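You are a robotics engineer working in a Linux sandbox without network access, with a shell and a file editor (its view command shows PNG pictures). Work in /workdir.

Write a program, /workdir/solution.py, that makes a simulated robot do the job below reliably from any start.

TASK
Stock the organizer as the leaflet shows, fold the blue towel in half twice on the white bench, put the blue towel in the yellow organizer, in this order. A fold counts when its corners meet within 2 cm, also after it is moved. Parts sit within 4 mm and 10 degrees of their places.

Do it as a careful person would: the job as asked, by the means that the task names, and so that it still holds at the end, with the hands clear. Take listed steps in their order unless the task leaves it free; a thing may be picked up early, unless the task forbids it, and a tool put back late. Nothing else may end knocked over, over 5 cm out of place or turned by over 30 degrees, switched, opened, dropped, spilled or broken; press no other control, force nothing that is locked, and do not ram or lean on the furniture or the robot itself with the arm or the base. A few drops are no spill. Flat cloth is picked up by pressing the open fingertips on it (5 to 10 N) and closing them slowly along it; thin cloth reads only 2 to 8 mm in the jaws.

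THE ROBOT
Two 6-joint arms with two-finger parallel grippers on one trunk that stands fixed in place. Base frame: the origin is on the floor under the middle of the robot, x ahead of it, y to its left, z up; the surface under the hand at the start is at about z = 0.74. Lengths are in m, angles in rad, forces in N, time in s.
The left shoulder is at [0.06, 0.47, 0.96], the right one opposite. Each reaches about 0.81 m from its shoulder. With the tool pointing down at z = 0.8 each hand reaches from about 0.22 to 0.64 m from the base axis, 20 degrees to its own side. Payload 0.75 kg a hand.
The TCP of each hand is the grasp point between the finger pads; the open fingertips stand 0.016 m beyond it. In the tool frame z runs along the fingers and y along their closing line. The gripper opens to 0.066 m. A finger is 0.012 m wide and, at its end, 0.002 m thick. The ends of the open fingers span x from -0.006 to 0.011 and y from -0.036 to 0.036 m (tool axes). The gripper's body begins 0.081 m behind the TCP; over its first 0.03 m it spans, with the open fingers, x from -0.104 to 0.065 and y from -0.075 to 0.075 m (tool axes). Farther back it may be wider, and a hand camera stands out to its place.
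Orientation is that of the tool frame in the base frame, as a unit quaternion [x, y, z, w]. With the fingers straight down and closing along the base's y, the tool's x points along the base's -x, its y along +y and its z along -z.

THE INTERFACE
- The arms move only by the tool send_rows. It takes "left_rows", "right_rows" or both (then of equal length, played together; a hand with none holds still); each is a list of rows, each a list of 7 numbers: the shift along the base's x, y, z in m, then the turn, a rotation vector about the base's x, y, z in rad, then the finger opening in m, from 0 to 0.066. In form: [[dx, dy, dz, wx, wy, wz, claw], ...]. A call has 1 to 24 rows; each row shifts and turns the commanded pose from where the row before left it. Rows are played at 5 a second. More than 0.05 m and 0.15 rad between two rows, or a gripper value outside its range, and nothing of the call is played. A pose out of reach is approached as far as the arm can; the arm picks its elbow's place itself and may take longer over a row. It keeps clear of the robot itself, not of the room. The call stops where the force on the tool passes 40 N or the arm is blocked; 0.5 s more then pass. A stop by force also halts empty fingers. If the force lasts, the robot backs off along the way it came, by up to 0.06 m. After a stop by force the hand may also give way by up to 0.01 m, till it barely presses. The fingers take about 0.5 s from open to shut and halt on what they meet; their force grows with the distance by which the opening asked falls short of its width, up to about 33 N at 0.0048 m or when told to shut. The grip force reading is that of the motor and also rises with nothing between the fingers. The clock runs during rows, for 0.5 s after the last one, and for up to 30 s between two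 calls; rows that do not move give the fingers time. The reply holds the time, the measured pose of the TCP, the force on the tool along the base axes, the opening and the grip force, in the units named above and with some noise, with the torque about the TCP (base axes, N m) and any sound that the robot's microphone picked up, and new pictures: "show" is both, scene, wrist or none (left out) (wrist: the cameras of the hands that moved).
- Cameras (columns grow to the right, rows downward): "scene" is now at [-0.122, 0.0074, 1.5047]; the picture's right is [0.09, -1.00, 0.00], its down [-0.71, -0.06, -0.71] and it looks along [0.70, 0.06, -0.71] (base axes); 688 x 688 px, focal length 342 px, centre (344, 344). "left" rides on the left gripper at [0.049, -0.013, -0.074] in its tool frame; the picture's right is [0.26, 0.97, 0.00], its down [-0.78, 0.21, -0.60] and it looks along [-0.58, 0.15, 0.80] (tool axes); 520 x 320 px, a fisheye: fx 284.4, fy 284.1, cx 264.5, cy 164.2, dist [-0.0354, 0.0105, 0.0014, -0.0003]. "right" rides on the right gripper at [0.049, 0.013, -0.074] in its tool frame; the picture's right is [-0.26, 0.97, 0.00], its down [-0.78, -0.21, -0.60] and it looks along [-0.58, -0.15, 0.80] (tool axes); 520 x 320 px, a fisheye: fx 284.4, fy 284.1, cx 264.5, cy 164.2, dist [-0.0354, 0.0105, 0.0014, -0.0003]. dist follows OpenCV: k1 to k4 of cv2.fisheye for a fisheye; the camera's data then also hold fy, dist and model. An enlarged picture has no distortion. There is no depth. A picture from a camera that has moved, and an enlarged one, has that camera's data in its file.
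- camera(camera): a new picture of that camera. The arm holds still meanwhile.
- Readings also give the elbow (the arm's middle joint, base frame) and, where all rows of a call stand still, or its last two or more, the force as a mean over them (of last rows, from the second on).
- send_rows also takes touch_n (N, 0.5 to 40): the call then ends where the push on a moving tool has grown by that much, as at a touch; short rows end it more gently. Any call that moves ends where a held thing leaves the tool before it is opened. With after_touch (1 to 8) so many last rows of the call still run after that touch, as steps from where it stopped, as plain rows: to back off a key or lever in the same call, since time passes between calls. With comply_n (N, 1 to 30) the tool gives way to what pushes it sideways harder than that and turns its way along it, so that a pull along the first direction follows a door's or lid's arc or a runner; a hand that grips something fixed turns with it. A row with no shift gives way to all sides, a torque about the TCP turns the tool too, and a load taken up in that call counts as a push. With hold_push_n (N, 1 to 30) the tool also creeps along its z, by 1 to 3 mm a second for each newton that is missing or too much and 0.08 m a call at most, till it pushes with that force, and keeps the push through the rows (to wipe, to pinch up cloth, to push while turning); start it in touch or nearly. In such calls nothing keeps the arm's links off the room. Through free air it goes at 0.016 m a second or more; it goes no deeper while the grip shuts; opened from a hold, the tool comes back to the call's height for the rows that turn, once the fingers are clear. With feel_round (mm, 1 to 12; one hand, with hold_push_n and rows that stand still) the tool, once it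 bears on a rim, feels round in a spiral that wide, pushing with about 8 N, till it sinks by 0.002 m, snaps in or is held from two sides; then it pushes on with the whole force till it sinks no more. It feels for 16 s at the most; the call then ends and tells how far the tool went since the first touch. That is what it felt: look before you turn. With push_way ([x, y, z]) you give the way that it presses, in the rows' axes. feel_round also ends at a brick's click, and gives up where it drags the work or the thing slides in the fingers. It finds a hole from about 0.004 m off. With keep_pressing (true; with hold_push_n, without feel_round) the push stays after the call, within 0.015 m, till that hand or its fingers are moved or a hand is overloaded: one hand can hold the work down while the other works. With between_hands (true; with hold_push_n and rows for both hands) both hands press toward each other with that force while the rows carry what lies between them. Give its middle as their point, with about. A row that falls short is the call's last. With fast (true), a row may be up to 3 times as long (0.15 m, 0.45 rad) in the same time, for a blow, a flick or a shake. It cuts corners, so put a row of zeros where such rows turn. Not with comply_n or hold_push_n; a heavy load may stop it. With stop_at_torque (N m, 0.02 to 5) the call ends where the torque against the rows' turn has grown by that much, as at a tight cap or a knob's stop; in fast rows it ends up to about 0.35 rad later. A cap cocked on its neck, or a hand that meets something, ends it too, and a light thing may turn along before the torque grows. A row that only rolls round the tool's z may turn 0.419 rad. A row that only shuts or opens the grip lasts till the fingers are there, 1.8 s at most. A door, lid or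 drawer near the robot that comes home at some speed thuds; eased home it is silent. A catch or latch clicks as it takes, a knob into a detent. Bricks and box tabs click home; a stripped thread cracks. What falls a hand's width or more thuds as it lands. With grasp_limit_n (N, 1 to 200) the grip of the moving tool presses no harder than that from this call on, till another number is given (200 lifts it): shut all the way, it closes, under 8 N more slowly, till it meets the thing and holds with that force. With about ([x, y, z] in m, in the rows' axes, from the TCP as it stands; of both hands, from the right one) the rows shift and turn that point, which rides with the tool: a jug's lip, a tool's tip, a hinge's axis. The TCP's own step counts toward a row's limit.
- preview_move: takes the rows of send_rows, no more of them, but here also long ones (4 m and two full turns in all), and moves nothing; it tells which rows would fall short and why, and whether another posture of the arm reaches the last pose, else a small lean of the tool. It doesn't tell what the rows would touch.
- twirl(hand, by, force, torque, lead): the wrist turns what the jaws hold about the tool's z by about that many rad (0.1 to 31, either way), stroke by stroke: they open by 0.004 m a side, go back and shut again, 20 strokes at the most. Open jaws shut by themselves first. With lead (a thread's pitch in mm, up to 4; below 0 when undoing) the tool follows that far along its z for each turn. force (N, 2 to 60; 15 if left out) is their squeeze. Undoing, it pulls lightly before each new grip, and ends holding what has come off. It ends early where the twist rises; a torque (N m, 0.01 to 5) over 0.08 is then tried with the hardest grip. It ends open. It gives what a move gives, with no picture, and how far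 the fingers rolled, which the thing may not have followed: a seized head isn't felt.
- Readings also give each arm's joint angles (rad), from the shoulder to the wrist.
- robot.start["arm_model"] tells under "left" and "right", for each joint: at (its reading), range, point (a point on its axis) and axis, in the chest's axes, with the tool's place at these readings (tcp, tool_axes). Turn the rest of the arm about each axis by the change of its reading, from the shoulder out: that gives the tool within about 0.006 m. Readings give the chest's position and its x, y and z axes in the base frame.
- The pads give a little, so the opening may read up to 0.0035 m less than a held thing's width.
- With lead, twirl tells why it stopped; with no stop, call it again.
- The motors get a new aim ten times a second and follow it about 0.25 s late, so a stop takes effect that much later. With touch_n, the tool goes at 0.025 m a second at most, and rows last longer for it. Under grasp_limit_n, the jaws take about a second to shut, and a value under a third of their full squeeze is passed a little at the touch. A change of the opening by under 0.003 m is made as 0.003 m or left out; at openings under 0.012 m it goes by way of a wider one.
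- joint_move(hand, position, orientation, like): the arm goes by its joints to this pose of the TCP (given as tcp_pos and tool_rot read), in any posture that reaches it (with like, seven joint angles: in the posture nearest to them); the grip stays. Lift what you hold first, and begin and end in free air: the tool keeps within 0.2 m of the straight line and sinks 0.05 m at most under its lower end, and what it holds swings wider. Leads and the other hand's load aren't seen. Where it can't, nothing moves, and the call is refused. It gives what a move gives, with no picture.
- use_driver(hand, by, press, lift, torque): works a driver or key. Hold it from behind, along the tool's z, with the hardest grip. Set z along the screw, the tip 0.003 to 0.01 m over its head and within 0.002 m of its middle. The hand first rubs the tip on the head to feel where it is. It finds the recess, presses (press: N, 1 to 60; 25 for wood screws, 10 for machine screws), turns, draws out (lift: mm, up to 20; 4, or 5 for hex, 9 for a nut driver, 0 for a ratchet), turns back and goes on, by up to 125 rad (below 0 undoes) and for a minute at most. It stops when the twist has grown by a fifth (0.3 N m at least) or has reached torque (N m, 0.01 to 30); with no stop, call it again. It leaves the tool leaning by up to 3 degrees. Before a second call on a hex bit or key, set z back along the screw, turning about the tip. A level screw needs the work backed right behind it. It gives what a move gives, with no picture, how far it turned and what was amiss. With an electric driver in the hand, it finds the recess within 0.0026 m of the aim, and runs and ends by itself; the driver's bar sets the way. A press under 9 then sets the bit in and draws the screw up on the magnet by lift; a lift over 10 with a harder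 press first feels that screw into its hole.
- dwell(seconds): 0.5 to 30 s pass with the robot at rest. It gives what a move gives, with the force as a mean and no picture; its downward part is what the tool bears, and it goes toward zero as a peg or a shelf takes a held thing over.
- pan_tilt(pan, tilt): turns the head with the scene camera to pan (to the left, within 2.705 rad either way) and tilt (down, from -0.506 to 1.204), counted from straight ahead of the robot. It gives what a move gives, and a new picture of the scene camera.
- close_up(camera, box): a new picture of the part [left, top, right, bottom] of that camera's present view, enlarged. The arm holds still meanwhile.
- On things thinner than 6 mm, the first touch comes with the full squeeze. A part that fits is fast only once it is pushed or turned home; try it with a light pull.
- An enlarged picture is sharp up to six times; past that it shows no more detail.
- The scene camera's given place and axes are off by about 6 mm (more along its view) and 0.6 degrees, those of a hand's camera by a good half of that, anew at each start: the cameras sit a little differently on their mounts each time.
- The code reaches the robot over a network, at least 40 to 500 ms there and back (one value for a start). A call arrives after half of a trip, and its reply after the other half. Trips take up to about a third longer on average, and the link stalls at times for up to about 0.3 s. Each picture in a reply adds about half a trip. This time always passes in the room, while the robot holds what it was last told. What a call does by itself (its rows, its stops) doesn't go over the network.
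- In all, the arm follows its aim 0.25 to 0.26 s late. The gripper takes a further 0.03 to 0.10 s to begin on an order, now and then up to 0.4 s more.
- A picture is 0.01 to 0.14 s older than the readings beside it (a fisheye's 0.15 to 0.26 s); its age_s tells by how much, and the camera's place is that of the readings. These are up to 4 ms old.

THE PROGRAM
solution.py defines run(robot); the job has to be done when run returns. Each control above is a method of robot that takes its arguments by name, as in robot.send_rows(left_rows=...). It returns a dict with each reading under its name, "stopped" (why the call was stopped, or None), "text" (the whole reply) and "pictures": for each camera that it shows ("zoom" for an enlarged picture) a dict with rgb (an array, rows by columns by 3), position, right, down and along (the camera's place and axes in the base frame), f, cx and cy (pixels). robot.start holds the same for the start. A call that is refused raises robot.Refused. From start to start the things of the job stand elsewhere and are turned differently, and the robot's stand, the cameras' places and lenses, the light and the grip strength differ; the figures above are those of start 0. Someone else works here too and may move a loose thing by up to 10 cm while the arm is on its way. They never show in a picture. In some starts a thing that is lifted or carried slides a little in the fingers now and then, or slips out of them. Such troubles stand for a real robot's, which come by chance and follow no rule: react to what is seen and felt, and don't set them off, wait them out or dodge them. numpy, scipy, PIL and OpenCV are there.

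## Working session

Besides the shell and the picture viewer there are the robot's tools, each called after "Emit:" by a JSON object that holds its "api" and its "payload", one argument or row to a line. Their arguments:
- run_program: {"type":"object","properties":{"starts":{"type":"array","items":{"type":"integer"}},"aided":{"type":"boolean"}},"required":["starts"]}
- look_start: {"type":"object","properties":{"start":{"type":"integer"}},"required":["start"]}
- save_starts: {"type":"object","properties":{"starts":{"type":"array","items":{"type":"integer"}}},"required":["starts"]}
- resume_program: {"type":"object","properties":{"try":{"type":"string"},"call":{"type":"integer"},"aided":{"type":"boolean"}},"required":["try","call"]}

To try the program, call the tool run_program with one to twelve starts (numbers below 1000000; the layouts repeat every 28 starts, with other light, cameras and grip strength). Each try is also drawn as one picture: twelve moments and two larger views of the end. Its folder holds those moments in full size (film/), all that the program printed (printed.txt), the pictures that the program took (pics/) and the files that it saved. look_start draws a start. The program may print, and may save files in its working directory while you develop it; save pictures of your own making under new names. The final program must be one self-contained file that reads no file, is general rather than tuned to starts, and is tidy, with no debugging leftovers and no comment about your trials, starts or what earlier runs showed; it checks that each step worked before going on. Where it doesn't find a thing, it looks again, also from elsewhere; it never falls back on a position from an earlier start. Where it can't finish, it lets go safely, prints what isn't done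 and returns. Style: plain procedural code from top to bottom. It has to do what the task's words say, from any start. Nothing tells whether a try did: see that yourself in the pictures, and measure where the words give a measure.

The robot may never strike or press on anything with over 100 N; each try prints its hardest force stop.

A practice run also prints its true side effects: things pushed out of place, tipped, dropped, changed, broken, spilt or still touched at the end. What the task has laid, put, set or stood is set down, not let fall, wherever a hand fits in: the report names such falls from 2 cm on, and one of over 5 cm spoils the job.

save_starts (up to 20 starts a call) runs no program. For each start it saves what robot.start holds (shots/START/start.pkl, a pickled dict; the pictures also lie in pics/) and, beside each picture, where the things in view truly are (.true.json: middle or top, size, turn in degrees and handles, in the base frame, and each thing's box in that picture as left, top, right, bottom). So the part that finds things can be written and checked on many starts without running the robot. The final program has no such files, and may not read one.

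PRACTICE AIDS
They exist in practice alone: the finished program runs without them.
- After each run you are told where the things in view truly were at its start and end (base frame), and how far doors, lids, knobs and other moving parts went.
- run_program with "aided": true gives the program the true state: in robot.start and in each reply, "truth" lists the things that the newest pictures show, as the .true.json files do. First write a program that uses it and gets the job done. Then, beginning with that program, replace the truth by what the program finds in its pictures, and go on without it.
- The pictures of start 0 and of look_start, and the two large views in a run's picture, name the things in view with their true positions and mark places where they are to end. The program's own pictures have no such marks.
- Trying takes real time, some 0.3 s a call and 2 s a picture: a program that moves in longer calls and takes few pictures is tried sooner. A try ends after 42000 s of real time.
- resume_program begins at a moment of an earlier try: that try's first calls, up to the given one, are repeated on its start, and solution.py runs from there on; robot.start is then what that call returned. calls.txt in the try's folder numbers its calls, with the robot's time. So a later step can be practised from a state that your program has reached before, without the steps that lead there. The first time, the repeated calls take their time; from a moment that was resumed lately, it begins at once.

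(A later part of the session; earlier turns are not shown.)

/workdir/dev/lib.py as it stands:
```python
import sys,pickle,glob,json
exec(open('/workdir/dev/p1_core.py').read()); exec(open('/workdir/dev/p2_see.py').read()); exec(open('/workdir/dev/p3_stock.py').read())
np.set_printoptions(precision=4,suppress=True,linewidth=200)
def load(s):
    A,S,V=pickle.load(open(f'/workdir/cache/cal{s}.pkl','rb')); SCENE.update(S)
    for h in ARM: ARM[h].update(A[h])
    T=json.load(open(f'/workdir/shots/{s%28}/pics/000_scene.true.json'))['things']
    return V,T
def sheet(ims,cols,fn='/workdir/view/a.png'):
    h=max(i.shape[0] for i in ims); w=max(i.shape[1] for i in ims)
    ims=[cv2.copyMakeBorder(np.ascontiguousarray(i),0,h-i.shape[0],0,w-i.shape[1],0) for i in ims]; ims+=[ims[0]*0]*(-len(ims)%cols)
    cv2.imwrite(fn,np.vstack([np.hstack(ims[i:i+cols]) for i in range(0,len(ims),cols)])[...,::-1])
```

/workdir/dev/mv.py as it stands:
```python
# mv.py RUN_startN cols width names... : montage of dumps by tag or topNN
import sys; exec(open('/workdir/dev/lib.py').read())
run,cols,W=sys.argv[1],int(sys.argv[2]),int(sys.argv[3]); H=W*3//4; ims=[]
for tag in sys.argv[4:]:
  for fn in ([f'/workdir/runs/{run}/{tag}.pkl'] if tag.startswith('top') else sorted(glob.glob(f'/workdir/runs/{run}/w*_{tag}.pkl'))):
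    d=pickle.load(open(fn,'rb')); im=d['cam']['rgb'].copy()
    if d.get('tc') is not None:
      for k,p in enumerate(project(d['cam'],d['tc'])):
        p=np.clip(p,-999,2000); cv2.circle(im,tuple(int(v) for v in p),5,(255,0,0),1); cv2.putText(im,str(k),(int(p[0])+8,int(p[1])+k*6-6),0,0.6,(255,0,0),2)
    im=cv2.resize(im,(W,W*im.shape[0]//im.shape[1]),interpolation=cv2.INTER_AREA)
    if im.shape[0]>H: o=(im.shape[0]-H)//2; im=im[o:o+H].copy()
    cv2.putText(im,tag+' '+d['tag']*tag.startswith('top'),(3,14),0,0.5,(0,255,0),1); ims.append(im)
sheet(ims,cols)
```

```bash
cd /workdir; cat runs/031_start0/log.txt runs/032_start0/log.txt | sed -E 's/\[[-0-9, ]{50,}\]//' | cut -c1-200; python3 dev/mv.py 031_start0 6 230 G1_l G1_r open_l open_r gfree_l gfree_r; cp view/a.png view/b.png;  python3 dev/mv.py 032_start0 4 350 top01 S1_l S1_r F2hang_s F2half F2low_r F2open_r top02 T1_r Thang_s Tlow_s top03
```

```text
144 TOP 0 g 0.85 
144 TRIAL 0.01 0.052 12 c0[1,1,-1] c1[-1,-2,-1]
153     down ([1, 1, -1], [-10, -6, 5]) ([1, 2, -2], [10, -8, -1])
153    G0  [0.0517, 0.0525] 
158    gathered (0.0022, [56], 'c0[-2,3,-2]') (0.002, [60], 'c1[-9,-9,-1]')
158    G1  [0.0022, 0.002] 
165    open  [0.0508, 0.0508] 
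168    gfree  [0.0515, 0.0517] 
168 RESULT [-4, -4, 6] [2, 1, 0]
174 TOP 1 g 0.88 
174 TRIAL 0.01 0.042 14 c0[-3,-4,5] c1[-4,-3,-1]
182     down ([3, -2, -1], [-5, -10, 5]) ([1, 2, -2], [9, -7, -2])
182    G0  [0.0423, 0.042] 
192    gathered (0.0025, [55], 'c0[-9,11,-6]') (0.0022, [55], 'c1[-16,-14,4]')
192    G1  [0.0025, 0.0022] 
199    open  [0.0408, 0.0413] 
202    gfree  [0.0415, 0.0423] 
202 RESULT [-29, 1, -6] [-8, 1, 5]
207 TOP 2 g 0.95 
207 TRIAL 0.006 0.034 14 c0[0,1,-1] c1[-1,-1,4]
215     down ([1, -2, -1], [-7, -8, -4]) ([2, 1, -2], [7, -6, 5])
215    G0  [0.0345, 0.0345] 
221    gathered (0.0, [44], 'c0[-31,8,-6]') (0.002, [47], 'c1[-6,-6,0]')
221    G1  [0.0, 0.002] 
227    open  [0.033, 0.0335] 
230    gfree  [0.0338, 0.0343] 
230 RESULT [-34, 9, 1] [-4, 5, -5]
236 TOP 3 g 0.96 
195 TOP 0 F1 0.51 
195 FOLD1 1-2[-6,14,8] 0-3[3,7,8] (array([0.3835, 0.1512]), 0.3086389899253845, 0.17351911962032318, np.float64(1.4729471278134778))
202     down ([1, -1, -3], [-7, -3, -2])
206    shoved [3, -2, 2] [-17.4  15.5  10.3]
211 TOP 1 shoved 0.5 
211 SHOVED 1-2[-13,-6,9] 0-3[-7,2,8] (array([0.5305, 0.0548]), 0.30083492398262024, 0.16919776797294617, np.float64(3.0754533142337843))
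211     lean left 0.2999999999999996
211     lean right 0.4999999999999998
218     down ([1, 1, -2], [-1, -3, 13]) ([1, 1, 0], [7, -4, -5])
218    S0  [0.066, 0.066] 1-2[-13,-6,9] 0-3[-7,2,8]
222   STOP stopped in row 8 (right hand): the held thing left the tool; the commanded pose is now the
223    straddled (0.0027, [28], 'c3[-7,-131,0]') (0.0027, [27], 'c3[-3,-2,0]')
223    S1  [0.0027, 0.0027] 3-0[3,2,2] 1-2[-16,-7,7]
228    F2hang  [] 3-0[3,2,2]
228     forces [ 1.1  0.8 -7.4] [ -9.9 -16.4  -8.7]
233    lying ([416, 159], '100', 'c2[-33,-128,5]') ([387, 38], '101', 'c2[-4,-7,5]') [124] 3-0[3,1,3]
238    placed [0, -1, 1] [0, -1, 0]
238    F2low  [0.0027, 0.0027] 2-0[-23,-4,4] 3-0[6,0,0] 0-1[-34,50,3] 3-1[-28,50,3] 2-3[-29,-4,4]
242    F2open  [0.05, 0.0498] 3-0[7,-1,0] 0-1[-36,59,2] 3-1[-29,58,2] 0-2[19,14,2] 3-2[26,13,2]
246    F2free  [0.05, 0.05] 2-0[-19,-15,1] 3-0[9,-3,0] 3-1[-31,56,2] 2-3[-28,-12,1]
251 TOP 2 F2 0.29 
251 FOLD2 2-0[-19,-15,1] 3-0[9,-3,0] 3-1[-31,56,2] 2-3[-28,-12,1] (array([0.477 , 0.0721]), 0.19064056873321533, 0.18145440518856049, np.float64(0.05275879828517774))
251     lean right 0.2
258     down ([2, 2, 0], [8, -3, 1])
258    T0  [0.066] 3-0[10,-4,1] 3-1[-30,55,3] 0-2[18,16,1] 3-2[28,12,2]
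265    straddled (0.003, [37], 'c0[-7,-2,10]')
265    T1  [0.003] 2-0[-16,-16,17] 3-0[8,2,10] 2-3[-24,-18,7]
268    Tup  [0.003] 2-0[-17,-20,11] 3-0[7,-1,10] 2-3[-24,-19,1]
272    Thang  [0.0027] 2-0[-11,-22,11] 3-0[0,4,13] 3-2[11,26,2]
279    Tlow  [0.0027] 2-0[-1,-15,22] 3-0[6,8,8] 2-3[-7,-23,14]
284    Tfree  [0.0503] 2-0[10,-19,19] 3-0[10,10,11] 2-3[0,-29,8]
288 TOP 3 T 0.25 
288 PUT 2-0[10,-19,19] 3-0[10,10,11] 2-3[0,-29,8] (array([ 0.587 , -0.2019]), 0.2326536625623703, 0.17398673295974731, np.float64(0.6805782734208016)) [90, 26]
```

View /workdir/view/b.png

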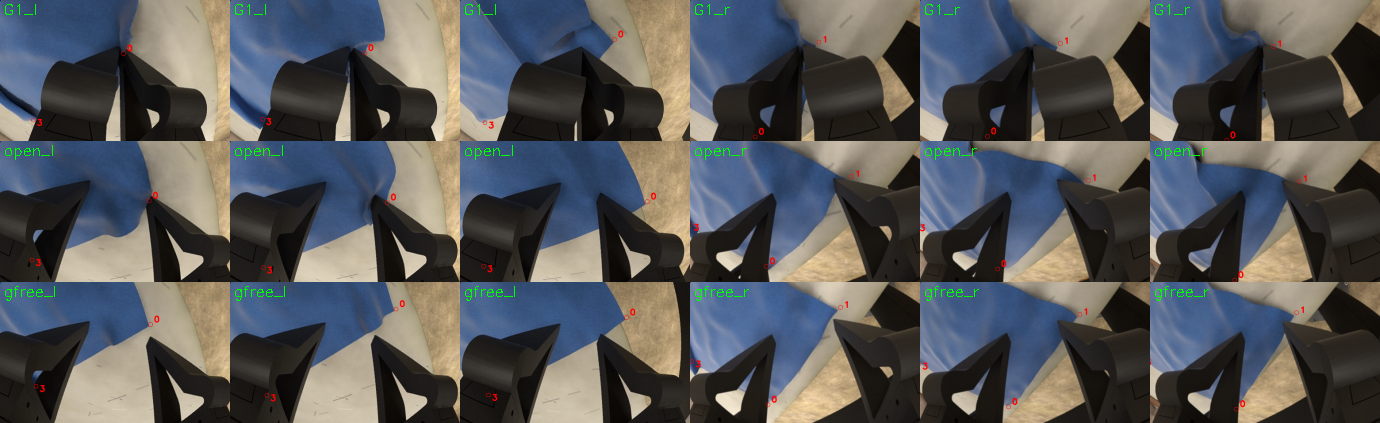

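View /workdir/view/a.png

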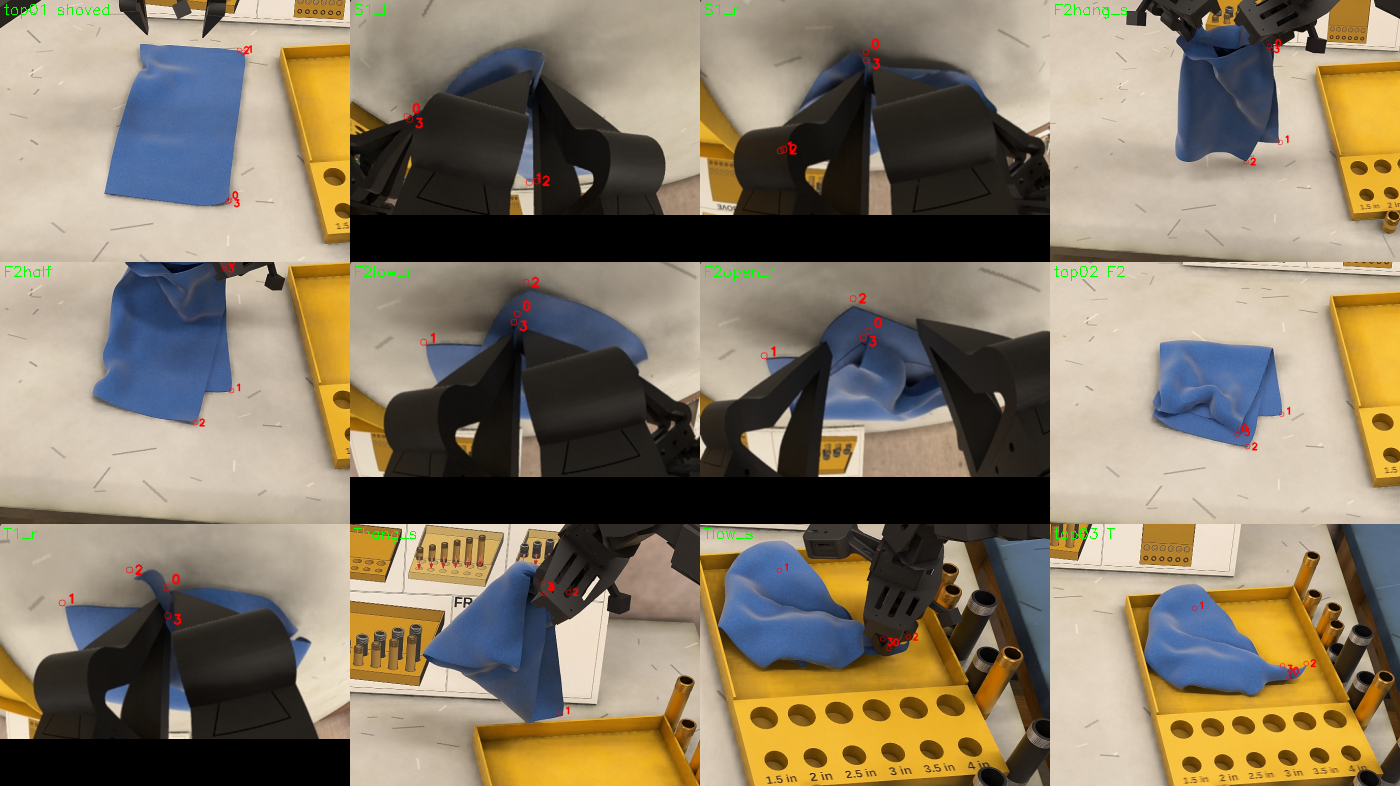

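```bash
cd /workdir; ls dev; wc -l dev/p*.py dev/e1*.py dev/x_*.py
```

```text
an1.py
an2.py
an3.py
an4.py
an5.py
an6.py
an7.py
an8.py
b.sh
base.py
c1.py
c2.py
c3.py
c4.py
c5.py
cal0.py
cal1.py
cloth.py
copt.py
crop.py
cz.py
e1.py
e10.py
e11.py
e12.py
e13.py
e14.py
e15.py
e16.py
e17.py
e2.py
e3.py
e4.py
e5.py
e6.py
e7.py
e8.py
e9.py
jit.py
kin0.py
kv.py
lib.py
mock.py
mont.py
motion.py
mv.py
old
p1_core.py
p2_see.py
p3_stock.py
p4_slide.py
p5_towel.py
pm.py
queue.json
s1.py
sc.py
sheet0.py
show.py
t1.py
t12.py
t14.py
t_push.py
tops.py
tx1.py
tx2.py
tx3.py
v1.py
v10.py
v11.py
v2.py
v3.py
v4.py
v5.py
v6.py
v7.py
v8.py
v9.py
wv.py
x_dev.py
x_resume.py
x_towel.py
   482 dev/p1_core.py
   372 dev/p2_see.py
   497 dev/p3_stock.py
   132 dev/p4_slide.py
   568 dev/p5_towel.py
     8 dev/pm.py
    27 dev/e1.py
    45 dev/e10.py
    87 dev/e11.py
    11 dev/e12.py
    32 dev/e13.py
   101 dev/e14.py
   116 dev/e15.py
   161 dev/e16.py
   163 dev/e17.py
    64 dev/x_dev.py
    14 dev/x_resume.py
    31 dev/x_towel.py
  2911 total
```

```bash
cd /workdir; cat dev/b.sh; cat dev/x_dev.py dev/x_towel.py dev/x_resume.py; cat dev/e17.py
```

```text
#!/bin/bash
# b.sh expfile : build solution.py from the parts + dev helpers + experiment
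cd /workdir; cat dev/p[0-8]_*.py dev/x_*.py dev/$1 > solution.py

import pickle, os, time, json
LOG=[]; TRUTH={}
_note=note
def note(reply):
    if reply.get('truth'):
        for t in reply['truth']:
            if 'nipple' not in t['name'] and 'centre' in t: TRUTH[t['name']]=t
        TRUTH['all']=reply['truth']
    if 'time' in reply: TRUTH['time']=reply['time']
    return _note(reply)
def log(*a):
    with open('log.txt','a') as f: print('%.0f'%TRUTH.get('time',0),*a,file=f)
np.set_printoptions(precision=4,suppress=True,linewidth=200)
def start_no(): return int(os.getcwd().split('start')[-1].split('_')[0])
def cached_calibrate(robot):
    note(robot.start); fn='/workdir/cache/cal%d.pkl'%start_no()
    if os.path.exists(fn):
        follow(robot, {hand: line(hand, tcp(hand), parked(hand), 0.045) for hand in ARM})
        pic = note(robot.pan_tilt(pan=0.08, tilt=0.85))['pictures']['scene']
        A,S,V=pickle.load(open(fn,'rb')); SCENE.update(S); SCENE['picture']=pic
        for h in ARM: ARM[h]['error']=A[h]['error']; ARM[h]['fingers']=A[h]['fingers']
        return V
    t0=time.time(); V=calibrate(robot); log('cal',time.time()-t0,[len(V[h]) for h in V],SCENE['error'],[ARM[h]['error'] for h in ARM])
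    pickle.dump((ARM,SCENE,V),open(fn,'wb')); pickle.dump(TRUTH,open(fn.replace('cal','truth'),'wb'))
    follow(robot, {hand: line(hand, tcp(hand), (tcp(hand)[0]+[0,0,0.1],tool(0)), 0.045) for hand in ARM})
    follow(robot, {hand: line(hand, tcp(hand), parked(hand), 0.045) for hand in ARM})
    return V
def corners(): return np.array(TRUTH['blue towel']['own_corners'])

_send=send
def send(robot,commands,grips,**o):
    r=_send(robot,commands,grips,**o)
    if r['stopped']: log('  STOP',r['stopped'][:90])
    return r
SHOT=[0]
def truth_box():
    o=TRUTH['yellow organizer']; a=np.radians(o['yaw']+90)
    return {'middle':np.array(o['centre'][:2]),'yaw':a}
KEPT=[0]
def keep(tag,hand,view,nipple,held=None):
    cam={k:v for k,v in view.items() if k not in('colour','classes')}
    pickle.dump(dict(tag=tag,hand=hand,cam=cam,mount=ARM[hand]['camera']|{'rgb':None},pose=tcp(hand),width=ARM[hand]['width'],k=NIPPLES.index(nipple) if False else [n is nipple for n in NIPPLES].index(True),held=held,nipples=[dict(n) for n in NIPPLES],org=ORGANIZER['pose'],white=dict(WHITE),truth=TRUTH.get('all')),open('k%03d_%s.pkl'%(KEPT[0],tag),'wb')); KEPT[0]+=1
def log_truth():
    out=[]
    for n in NIPPLES:
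        T=[t for t in TRUTH.get('all',[]) if t['name'].startswith(n['kind']) and abs(t['size'][2]-n['length'])<0.003]
        out.append(n['state'][:2]+(':%d/%d'%(1e3*norm(np.array(T[0]['centre'])-n['middle']),T[0]['tilt']) if T and n['middle'] is not None else ''))
    log('TRUTH',*out)
def begin(robot):
    V = cached_calibrate(robot)
    for h in ARM: ARM[h]['camera'] = mounted(hand_view(robot, h), tcp(h))
    WHITE.update(scene=white_of(SCENE['bench']), left=white_of(V['left']), right=white_of(V['right']))
    find_bench([read_view(c, 'scene') for c in SCENE['bench']])
    H = cv2.dilate(ARM['right']['fingers'].astype(np.uint8), np.ones((5, 5)))
    return [read_view(c, 'right', H) for c in V['right']]
def keep_views(views):
    pickle.dump(dict(views=[{k:v for k,v in w.items() if k not in('colour','classes')}|{'seen':w['colour'][...,3]>0.5} for w in views],nipples=[dict(n) for n in NIPPLES],org=ORGANIZER['pose'],white=dict(WHITE),top=dict(TOP),truth=TRUTH.get('all')),open('s%03d.pkl'%KEPT[0],'wb'))
def experiment(robot): pass
LIMIT=[1e9]
_follow=follow
def follow(robot,paths,grip=None,**o):
    if TRUTH.get('time',0)>LIMIT[0]: LIMIT[0]=1e9; raise GiveUp('time limit')
    return _follow(robot,paths,grip,**o)

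def mm(v, d=0): return ((np.asarray(v) * 1e3).round(d) if d else (np.asarray(v) * 1e3).round().astype(int)).ravel().tolist()
OFFS = []
def tc(): return corners() + (at(np.median(OFFS, 0), 0) if OFFS else 0)
def learn_offset(outline):
    C = outline_corners(outline)
    for p in corners():
        c = min(C, key=lambda c: norm(c['point'] - p[:2]))
        if p[2] < 0.7425 and abs(c['angle'] - 1.57) < 0.3 and norm(c['point'] - p[:2]) < 0.018: OFFS.append(c['point'] - 0.001 * c['inward'] - p[:2])
def nearest_true(p):
    if 'blue towel' not in TRUTH: return ''
    k = np.argmin(norm(tc() - p)); return 'c%d%s' % (k, str(mm(tc()[k] - p)).replace(' ', ''))
def true_gaps():
    if 'blue towel' not in TRUTH: return ''
    T = tc(); return ' '.join('%d-%d%s' % (j, i, str(mm(T[j] - T[i])).replace(' ', '')) for i in range(4) for j in range(4) if (T[i][2], i) < (T[j][2], j) and norm(T[i] - T[j]) < 0.07)
def snap(tag,arrows=(),mid=(0.52,0.2),half=0.33):
    cam=TOWEL['camera']; g=level_grid(mid,half,0.001,0.743); im=sample(cam,g)[::-1,::-1,::-1].copy()
    px=lambda q:(int((mid[1]+half-q[1])*1e3),int((mid[0]+half-q[0])*1e3)); T=TRUTH.get('blue towel')
    for k,p in enumerate(tc() if T else []):
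        u=px(on_level(cam['pos'],unit(p-cam['pos']),0.743))
        cv2.circle(im,u,3,(0,0,255),1); cv2.putText(im,'%d:%d'%(k,round((p[2]-0.74)*1e3)),(u[0]+5,u[1]),0,0.7,(0,0,255),2)
    for a,b in arrows: cv2.arrowedLine(im,px(a),px(b),(0,160,0),2,tipLength=0.08)
    cv2.putText(im,'s%d.%d %s'%(start_no(),SHOT[0],tag),(5,36),0,1.2,(0,100,0),3)
    cv2.imwrite('top%02d.png'%SHOT[0],im); dump(cam,tag,'top%02d.pkl'%SHOT[0]); SHOT[0]+=1
    log('TOP',SHOT[0]-1,tag,T and T['lies_open'],T and mm(tc()))
def dump(cam,tag,fn=None,**more):
    if fn is None: fn='w%03d_%s.pkl'%(KEPT[0],tag); KEPT[0]+=1
    T=TRUTH.get('blue towel')
    pickle.dump(dict(more,cam=cam,tag=tag,truth=T,tc=T and tc(),top=dict(TOP,towel=None),org=dict(ORGANIZER),leaf=dict(LEAFLET),pose={h:tcp(h) for h in ARM},tips={h:tips(h) for h in ARM if 'tip' in ARM[h]}),open(fn,'wb'))
def wide(robot, tag, z=0.9):
    cam = scene_zoom(robot, at(fold_corner() + [0.07, 0.16], z), 0.25); dump(cam, tag); log('  ', tag, mm(tc()) if 'blue towel' in TRUTH else '', [ARM[h]['width'] for h in ARM], true_gaps())

def resumed(robot, dumpfile):
    note(robot.start); note(robot.dwell(seconds=0.5))
    A,S,V=pickle.load(open('/workdir/cache/cal%d.pkl'%start_no(),'rb')); SCENE.update(S)
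    for h in ARM: ARM[h]['error']=A[h]['error']; ARM[h]['fingers']=A[h]['fingers']; ARM[h]['grip']=min(ARM[h]['width'],OPEN)
    SCENE['picture']=note(robot.camera(camera='scene'))['pictures']['scene']
    D=pickle.load(open('/workdir/runs/'+dumpfile,'rb')); TOP.update(D['top']); ORGANIZER.update(D['org']); LEAFLET.update(D['leaf'])
    WHITE.update(scene=white_of(SCENE['bench']), left=white_of(V['left']), right=white_of(V['right']))
    OFFS.append((D['tc'][0]-np.array(D['truth']['own_corners'])[0])[:2]); TOWEL['middle']=D['tc'].mean(0)[:2]
def peek(robot, tag, hands=(), half=0.2, at_=None):
    p = np.mean([tcp(h)[0] for h in hands], 0) - [0, 0, 0.03] if at_ is None else at_
    dump(scene_zoom(robot, p, half), tag + '_s')
    for h in hands: dump(hand_view(robot, h), tag + '_' + h[0])
    log('  ', tag, mm(tc()) if 'blue towel' in TRUTH else '', [ARM[h]['width'] for h in hands], true_gaps())

def sharp(outline, corner, least=0.012, most=0.07):
    """The corner with its point where its two straight edges cross."""
    lines = []
    for side in (-1, 1):
        way = heading(bearing(corner['inward']) + side * np.pi / 4)
        along, off = (outline - corner['point']) @ way, cross(way, outline - corner['point'])
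        near = (least < along) & (along < most) & (np.abs(off) < 0.008 + 0.15 * along)
        if near.sum() < 8:
            return corner
        slope, start = np.polyfit(along[near], off[near], 1)
        normal = np.array([-way[1], way[0]])
        lines.append((normal - slope * way, start))
    return dict(corner, point=corner['point'] + np.linalg.solve([l[0] for l in lines], [l[1] for l in lines]))


def near_pair(outline):
    return {hand: sharp(outline, corner) for hand, corner in near_corners(outline).items()}


def reaching(hand, point, yaw, toward=None, most=1.2, tip=None, ease=0, least=0):
    toward = bearing(point - SHOULDER[hand]) if toward is None else toward
    leans = np.arange(0, most, 0.02)
    axes = rot_z(toward) @ rot_y(-leans) @ rot_z(-toward) @ tool(yaw, least or ARM[hand].get('lean', 0) * (tip is not None))
    positions = point - np.einsum('nij,nj->ni', axes, low_tip(axes) if tip is None else tip + 0 * axes[:, 0])
    fine = reaches(hand, positions, axes) & reaches(hand, positions - 0.008 * UP, axes)
    best = np.argmin(leans + ease * strain(hand, positions, axes) + 10 * ~fine)
    return (positions[best], axes[best]) if fine.any() else None


def press_on(robot, poses, opening):
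    """Brings the open fingertips of each hand down on its pose."""
    follow(robot, {hand: line(hand, tcp(hand), (at(p, 0.88), a), 0.048) + line(hand, (at(p, 0.88), a), (p + 0.03 * UP, a), 0.048) for hand, (p, a) in poses.items()}, grip=opening)
    follow(robot, {hand: line(hand, tcp(hand), (p + 0.01 * UP, a), 0.02) for hand, (p, a) in poses.items()})
    follow(robot, {hand: line(hand, tcp(hand), (p - at(0.5 * (tcp(hand)[0] - p), 0.008), a), 0.007) for hand, (p, a) in poses.items()})
    for hand, (p, a) in poses.items(): ARM[hand]['tip'] = low_tip(a)
    log('    down', *[(mm(tcp(hand)[0] - p), mm(turn_between(a, tcp(hand)[1]))) for hand, (p, a) in poses.items()])


def rub(robot, drifts, before, after, push=7):
    """Moves the fingers slowly from one opening to another while their tips press and drift."""
    shares = np.r_[0, 0, np.linspace(0, 1, int(abs(after - before) / 0.007) + 2), 1]
    send(robot, {hand: [(share * at(drift, 0), DOWN) for share in np.r_[shares[1:], 1]] for hand, drift in drifts.items()},
         {hand: before + (after - before) * shares[1:] for hand in drifts}, hold_push_n=push, push_way=[0, 0, -1])
    for hand in drifts: ARM[hand]['slack'][1] = 1


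def lift(robot, hands, height, **o):
    follow(robot, {hand: line(hand, tcp(hand), (tcp(hand)[0] + (BENCH + height - tips(hand)[2]) * UP, tcp(hand)[1]), 0.012) for hand in hands}, **o)


def gather(robot, pair, tail=0.012, span=0.044, push=7):
    poses = {}
    for hand, corner in pair.items():
        yaw = grip_yaw(hand, corner, turn_for(pair))
        poses[hand] = level_tips(hand, at(corner['point'] + (tail + span / 2) * corner['inward'], CLOTH), yaw)
        ARM[hand].update(yaw=yaw, lean=0)
    press_on(robot, poses, span); peek(robot, 'G0', list(pair))
    rub(robot, {hand: span / 2 * corner['inward'] for hand, corner in pair.items()}, span, 0, push)
    lift(robot, pair, 0.015, grip=0)
    log('   gathered', *[(ARM[h]['width'], mm((tips(h)[:2] - pair[h]['point']) @ pair[h]['inward']), nearest_true(tips(h))) for h in pair]); peek(robot, 'G1', list(pair))


def straddle(robot, pair, inset, lean, tag):
    poses = {}
    for hand, corner in pair.items():
        point = at(corner['point'] + inset * corner['inward'], BENCH + 0.001); outward = bearing(point - SHOULDER[hand])
        yaw = outward + wrap(bearing(corner['inward']) - outward)
        least = next(l for l in np.arange(lean, -0.1, -0.05) if reaches(hand, point - TIP * tool(yaw, l + 0.06)[:, 2], tool(yaw, l + 0.06)) or l < 0.1)
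        poses[hand] = reaching(hand, point, yaw, yaw, 0.5, least=least); log('    lean', hand, least)
        ARM[hand].update(yaw=yaw, lean=least)
    press_on(robot, poses, OPEN); peek(robot, tag + '0', list(pair))
    rub(robot, {hand: 0.3 * inset * corner['inward'] for hand, corner in pair.items()}, OPEN, 0)
    lift(robot, pair, 0.018, grip=0)
    log('   straddled', *[(ARM[h]['width'], mm((tips(h)[:2] - pair[h]['point']) @ pair[h]['inward']), nearest_true(tips(h))) for h in pair]); peek(robot, tag + '1', list(pair))


def hang_half(robot, x, y, width, length, tag):
    """Lifts the held edge till the towel hangs free and lays its lower half down from x on. Returns the corners that lie."""
    def lead(stations, step=0.03):
        edge = tips('left') - tips('right')
        start = np.r_[(tips('left') + tips('right')) / 2, norm(edge), wrap(bearing(edge) - np.pi / 2)]
        goals = np.array([[a, y, BENCH + z, width, 0] for a, z in stations])
        states = np.vstack([np.linspace(start, goals[0], 7)[1:], goals[1:]])
        return lead_cloth(robot, {hand: [[*(state[:2] + SIDE[hand] * state[3] / 2 * heading(state[4] + np.pi / 2)), state[2],
                                          ARM[hand]['yaw'] + state[4] - start[4]] for state in states] for hand in ARM}, step)
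    lead_cloth(robot, {hand: [[*tips(hand)[:2], BENCH + 0.07, ARM[hand]['yaw']]] for hand in ARM})
    lead([(x + 0.02, length + 0.04)], 0.04)
    robot.dwell(seconds=1); peek(robot, tag + 'hang', at_=np.array([x, y, 0.9]), half=0.25); log('    forces', *[ARM[h]['force'] for h in ARM])
    lead([(x - 0.02, length + 0.015), (x + 0.03, length - 0.025), (x + 0.115, length - 0.085), (x + 0.18, length - 0.14)])
    camera = scene_zoom(robot, np.array([x + 0.06, y, CLOTH]), 0.23); dump(camera, tag + 'half')
    lying = near_pair(towel_outline(camera))
    log('   lying', *[(mm(c['point']), '%.0f' % np.degrees(c['angle']), nearest_true(at(c['point'], CLOTH))) for c in lying.values()], mm(edge_length(lying)), true_gaps())
    TOWEL['middle'] = np.array([x + 0.1, y])
    return lying


def bring_onto(robot, lying, inset, width, level, tag):
    places = {hand: lying[hand]['point'] + inset * lying[hand]['inward'] for hand in ARM}
    excess = (norm(places['left'] - places['right']) - width) * unit(places['left'] - places['right'])
    places = {hand: place - SIDE[hand] * excess / 2 for hand, place in places.items()}
    turn = turn_for(lying); yaws = {hand: ARM[hand]['yaw'] - turn for hand in ARM}
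    lead_cloth(robot, {hand: [[place[0] + x, place[1], BENCH + z, yaws[hand]] for x, z in ((0.07, 0.1), (0.015, 0.04))] for hand, place in places.items()})
    for z in (0.008, 0):
        lead_cloth(robot, {hand: [[*place, level + z, yaws[hand]]] for hand, place in places.items()}, 0.012)
    log('   placed', *[mm(tips(hand) - at(places[hand], level)) for hand in places]); peek(robot, tag + 'low', list(ARM))


def shove(robot, hand, point, yaw, end, turn):
    pose = level_tips(hand, at(point, CLOTH + 0.002), yaw); press_on(robot, {hand: pose}, OPEN)
    path = [level_tips(hand, at(point + share * (end - point), CLOTH - 0.004), yaw + share * turn) for share in np.linspace(0, 1, 17)[1:]]
    follow(robot, {hand: path}); log('   shoved', mm(tcp(hand)[0] - path[-1][0]), ARM[hand]['force'])
    lift(robot, [hand], 0.05); ARM[hand].pop('tip')


def box(outline):
    (cx, cy), (a, b), angle = cv2.minAreaRect(outline.astype(np.float32))
    angle = np.radians(angle) + (np.pi / 2 if b > a else 0)
    return np.array([cx, cy]), max(a, b), min(a, b), angle


def free(robot, hands, tag):
    lift(robot, hands, 0.05); peek(robot, tag + 'free', list(hands))
    for hand in hands: ARM[hand].pop('tip')


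def run(robot):
    resumed(robot, '026_start0/top02.pkl' if robot.start.get('time', 0) < 160 else '026_start0/top03.pkl')
    try:
        if TRUTH['time'] < 160:
            for tail, span, push in ((0.01, 0.052, 12), (0.01, 0.042, 14), (0.006, 0.034, 14)):
                outline = look_at_towel(robot); pair = near_pair(outline); snap('g'); before = tc()
                log('TRIAL', tail, span, push, *[nearest_true(at(c['point'], CLOTH)) for c in pair.values()])
                gather(robot, pair, tail, span, push); place = {h: tips(h)[:2] for h in ARM}
                lead_cloth(robot, {h: [[*place[h], BENCH + z, ARM[h]['yaw']] for z in (0.06, 0.01, 0.0)] for h in ARM}, 0.015)
                rub(robot, {hand: -span / 2 * pair[hand]['inward'] for hand in ARM}, 0, span, 8); peek(robot, 'open', list(ARM))
                free(robot, ARM, 'g'); log('RESULT', mm(tc()[0] - before[0]), mm(tc()[1] - before[1]))
            outline = look_at_towel(robot); snap('g')
            return
        width = 0.297; outline = look_at_towel(robot); snap('F1'); log('FOLD1', true_gaps(), box(outline))
        middle, long, short, angle = box(outline); along = np.pi / 2 + wrap(2 * (angle - np.pi / 2)) / 2
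        shove(robot, 'left', middle + 0.025 * heading(along), along - np.pi, np.array([0.37 + long / 2 - 0.025, 0.06]), np.pi - along)
        TOWEL['middle'] = np.array([0.5, 0.06])
        outline = look_at_towel(robot); snap('shoved'); log('SHOVED', true_gaps(), box(outline))
        pair = near_pair(outline); held = edge_length(pair) - 0.056
        straddle(robot, pair, 0.021, 0.75, 'S')
        lying = hang_half(robot, 0.37, 0.06, held, width - 0.03, 'F2')
        bring_onto(robot, lying, 0.032, held, CLOTH + 0.005, 'F2')
        rub(robot, {hand: -0.012 * lying[hand]['inward'] for hand in ARM}, 0, 0.05, 5); peek(robot, 'F2open', list(ARM))
        free(robot, ARM, 'F2')
        outline = look_at_towel(robot); snap('F2'); log('FOLD2', true_gaps(), box(outline))
        corner = near_pair(outline)['right']; hand = 'right'
        straddle(robot, {hand: corner}, 0.026, 0.2, 'T'); ARM[hand]['lean'] = 0
        start, yaw, way = tips(hand)[:2], ARM[hand]['yaw'], corner['inward']
        lead_cloth(robot, {hand: [[*(start + 0.02 * way), BENCH + 0.08, yaw]]}); peek(robot, 'Tup', [hand])
        tray = on_organizer([0.06, 0], 0)[:2]; out = heading(ORGANIZER['pose'][2] - 0.7 * np.pi); turn = wrap(bearing(-out) - bearing(way))
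        lead_cloth(robot, {hand: [[*(start + 0.08 * way), BENCH + 0.17, yaw], [*(start + 0.08 * way), BENCH + 0.25, yaw], [*(tray - 0.11 * out), BENCH + 0.25, yaw + turn]]})
        robot.dwell(seconds=0.5); peek(robot, 'Thang', [hand], at_=tips(hand) - 0.08 * UP)
        lead_cloth(robot, {hand: [[*(tray + x * out), FLOOR + z, yaw + turn] for x, z in ((-0.11, 0.2), (-0.06, 0.16), (0.0, 0.1), (0.06, 0.035), (0.078, 0.006))]}, 0.02); peek(robot, 'Tlow', [hand])
        rub(robot, {hand: 0.008 * out}, 0, 0.05, 5)
        free(robot, [hand], 'T'); TOWEL['middle'] = tray
        outline = look_at_towel(robot); snap('T', mid=(0.52, -0.15)); log('PUT', true_gaps(), box(outline), mm(in_organizer(centre_of(outline))))
    except GiveUp as e: log('GIVEUP', e)
```

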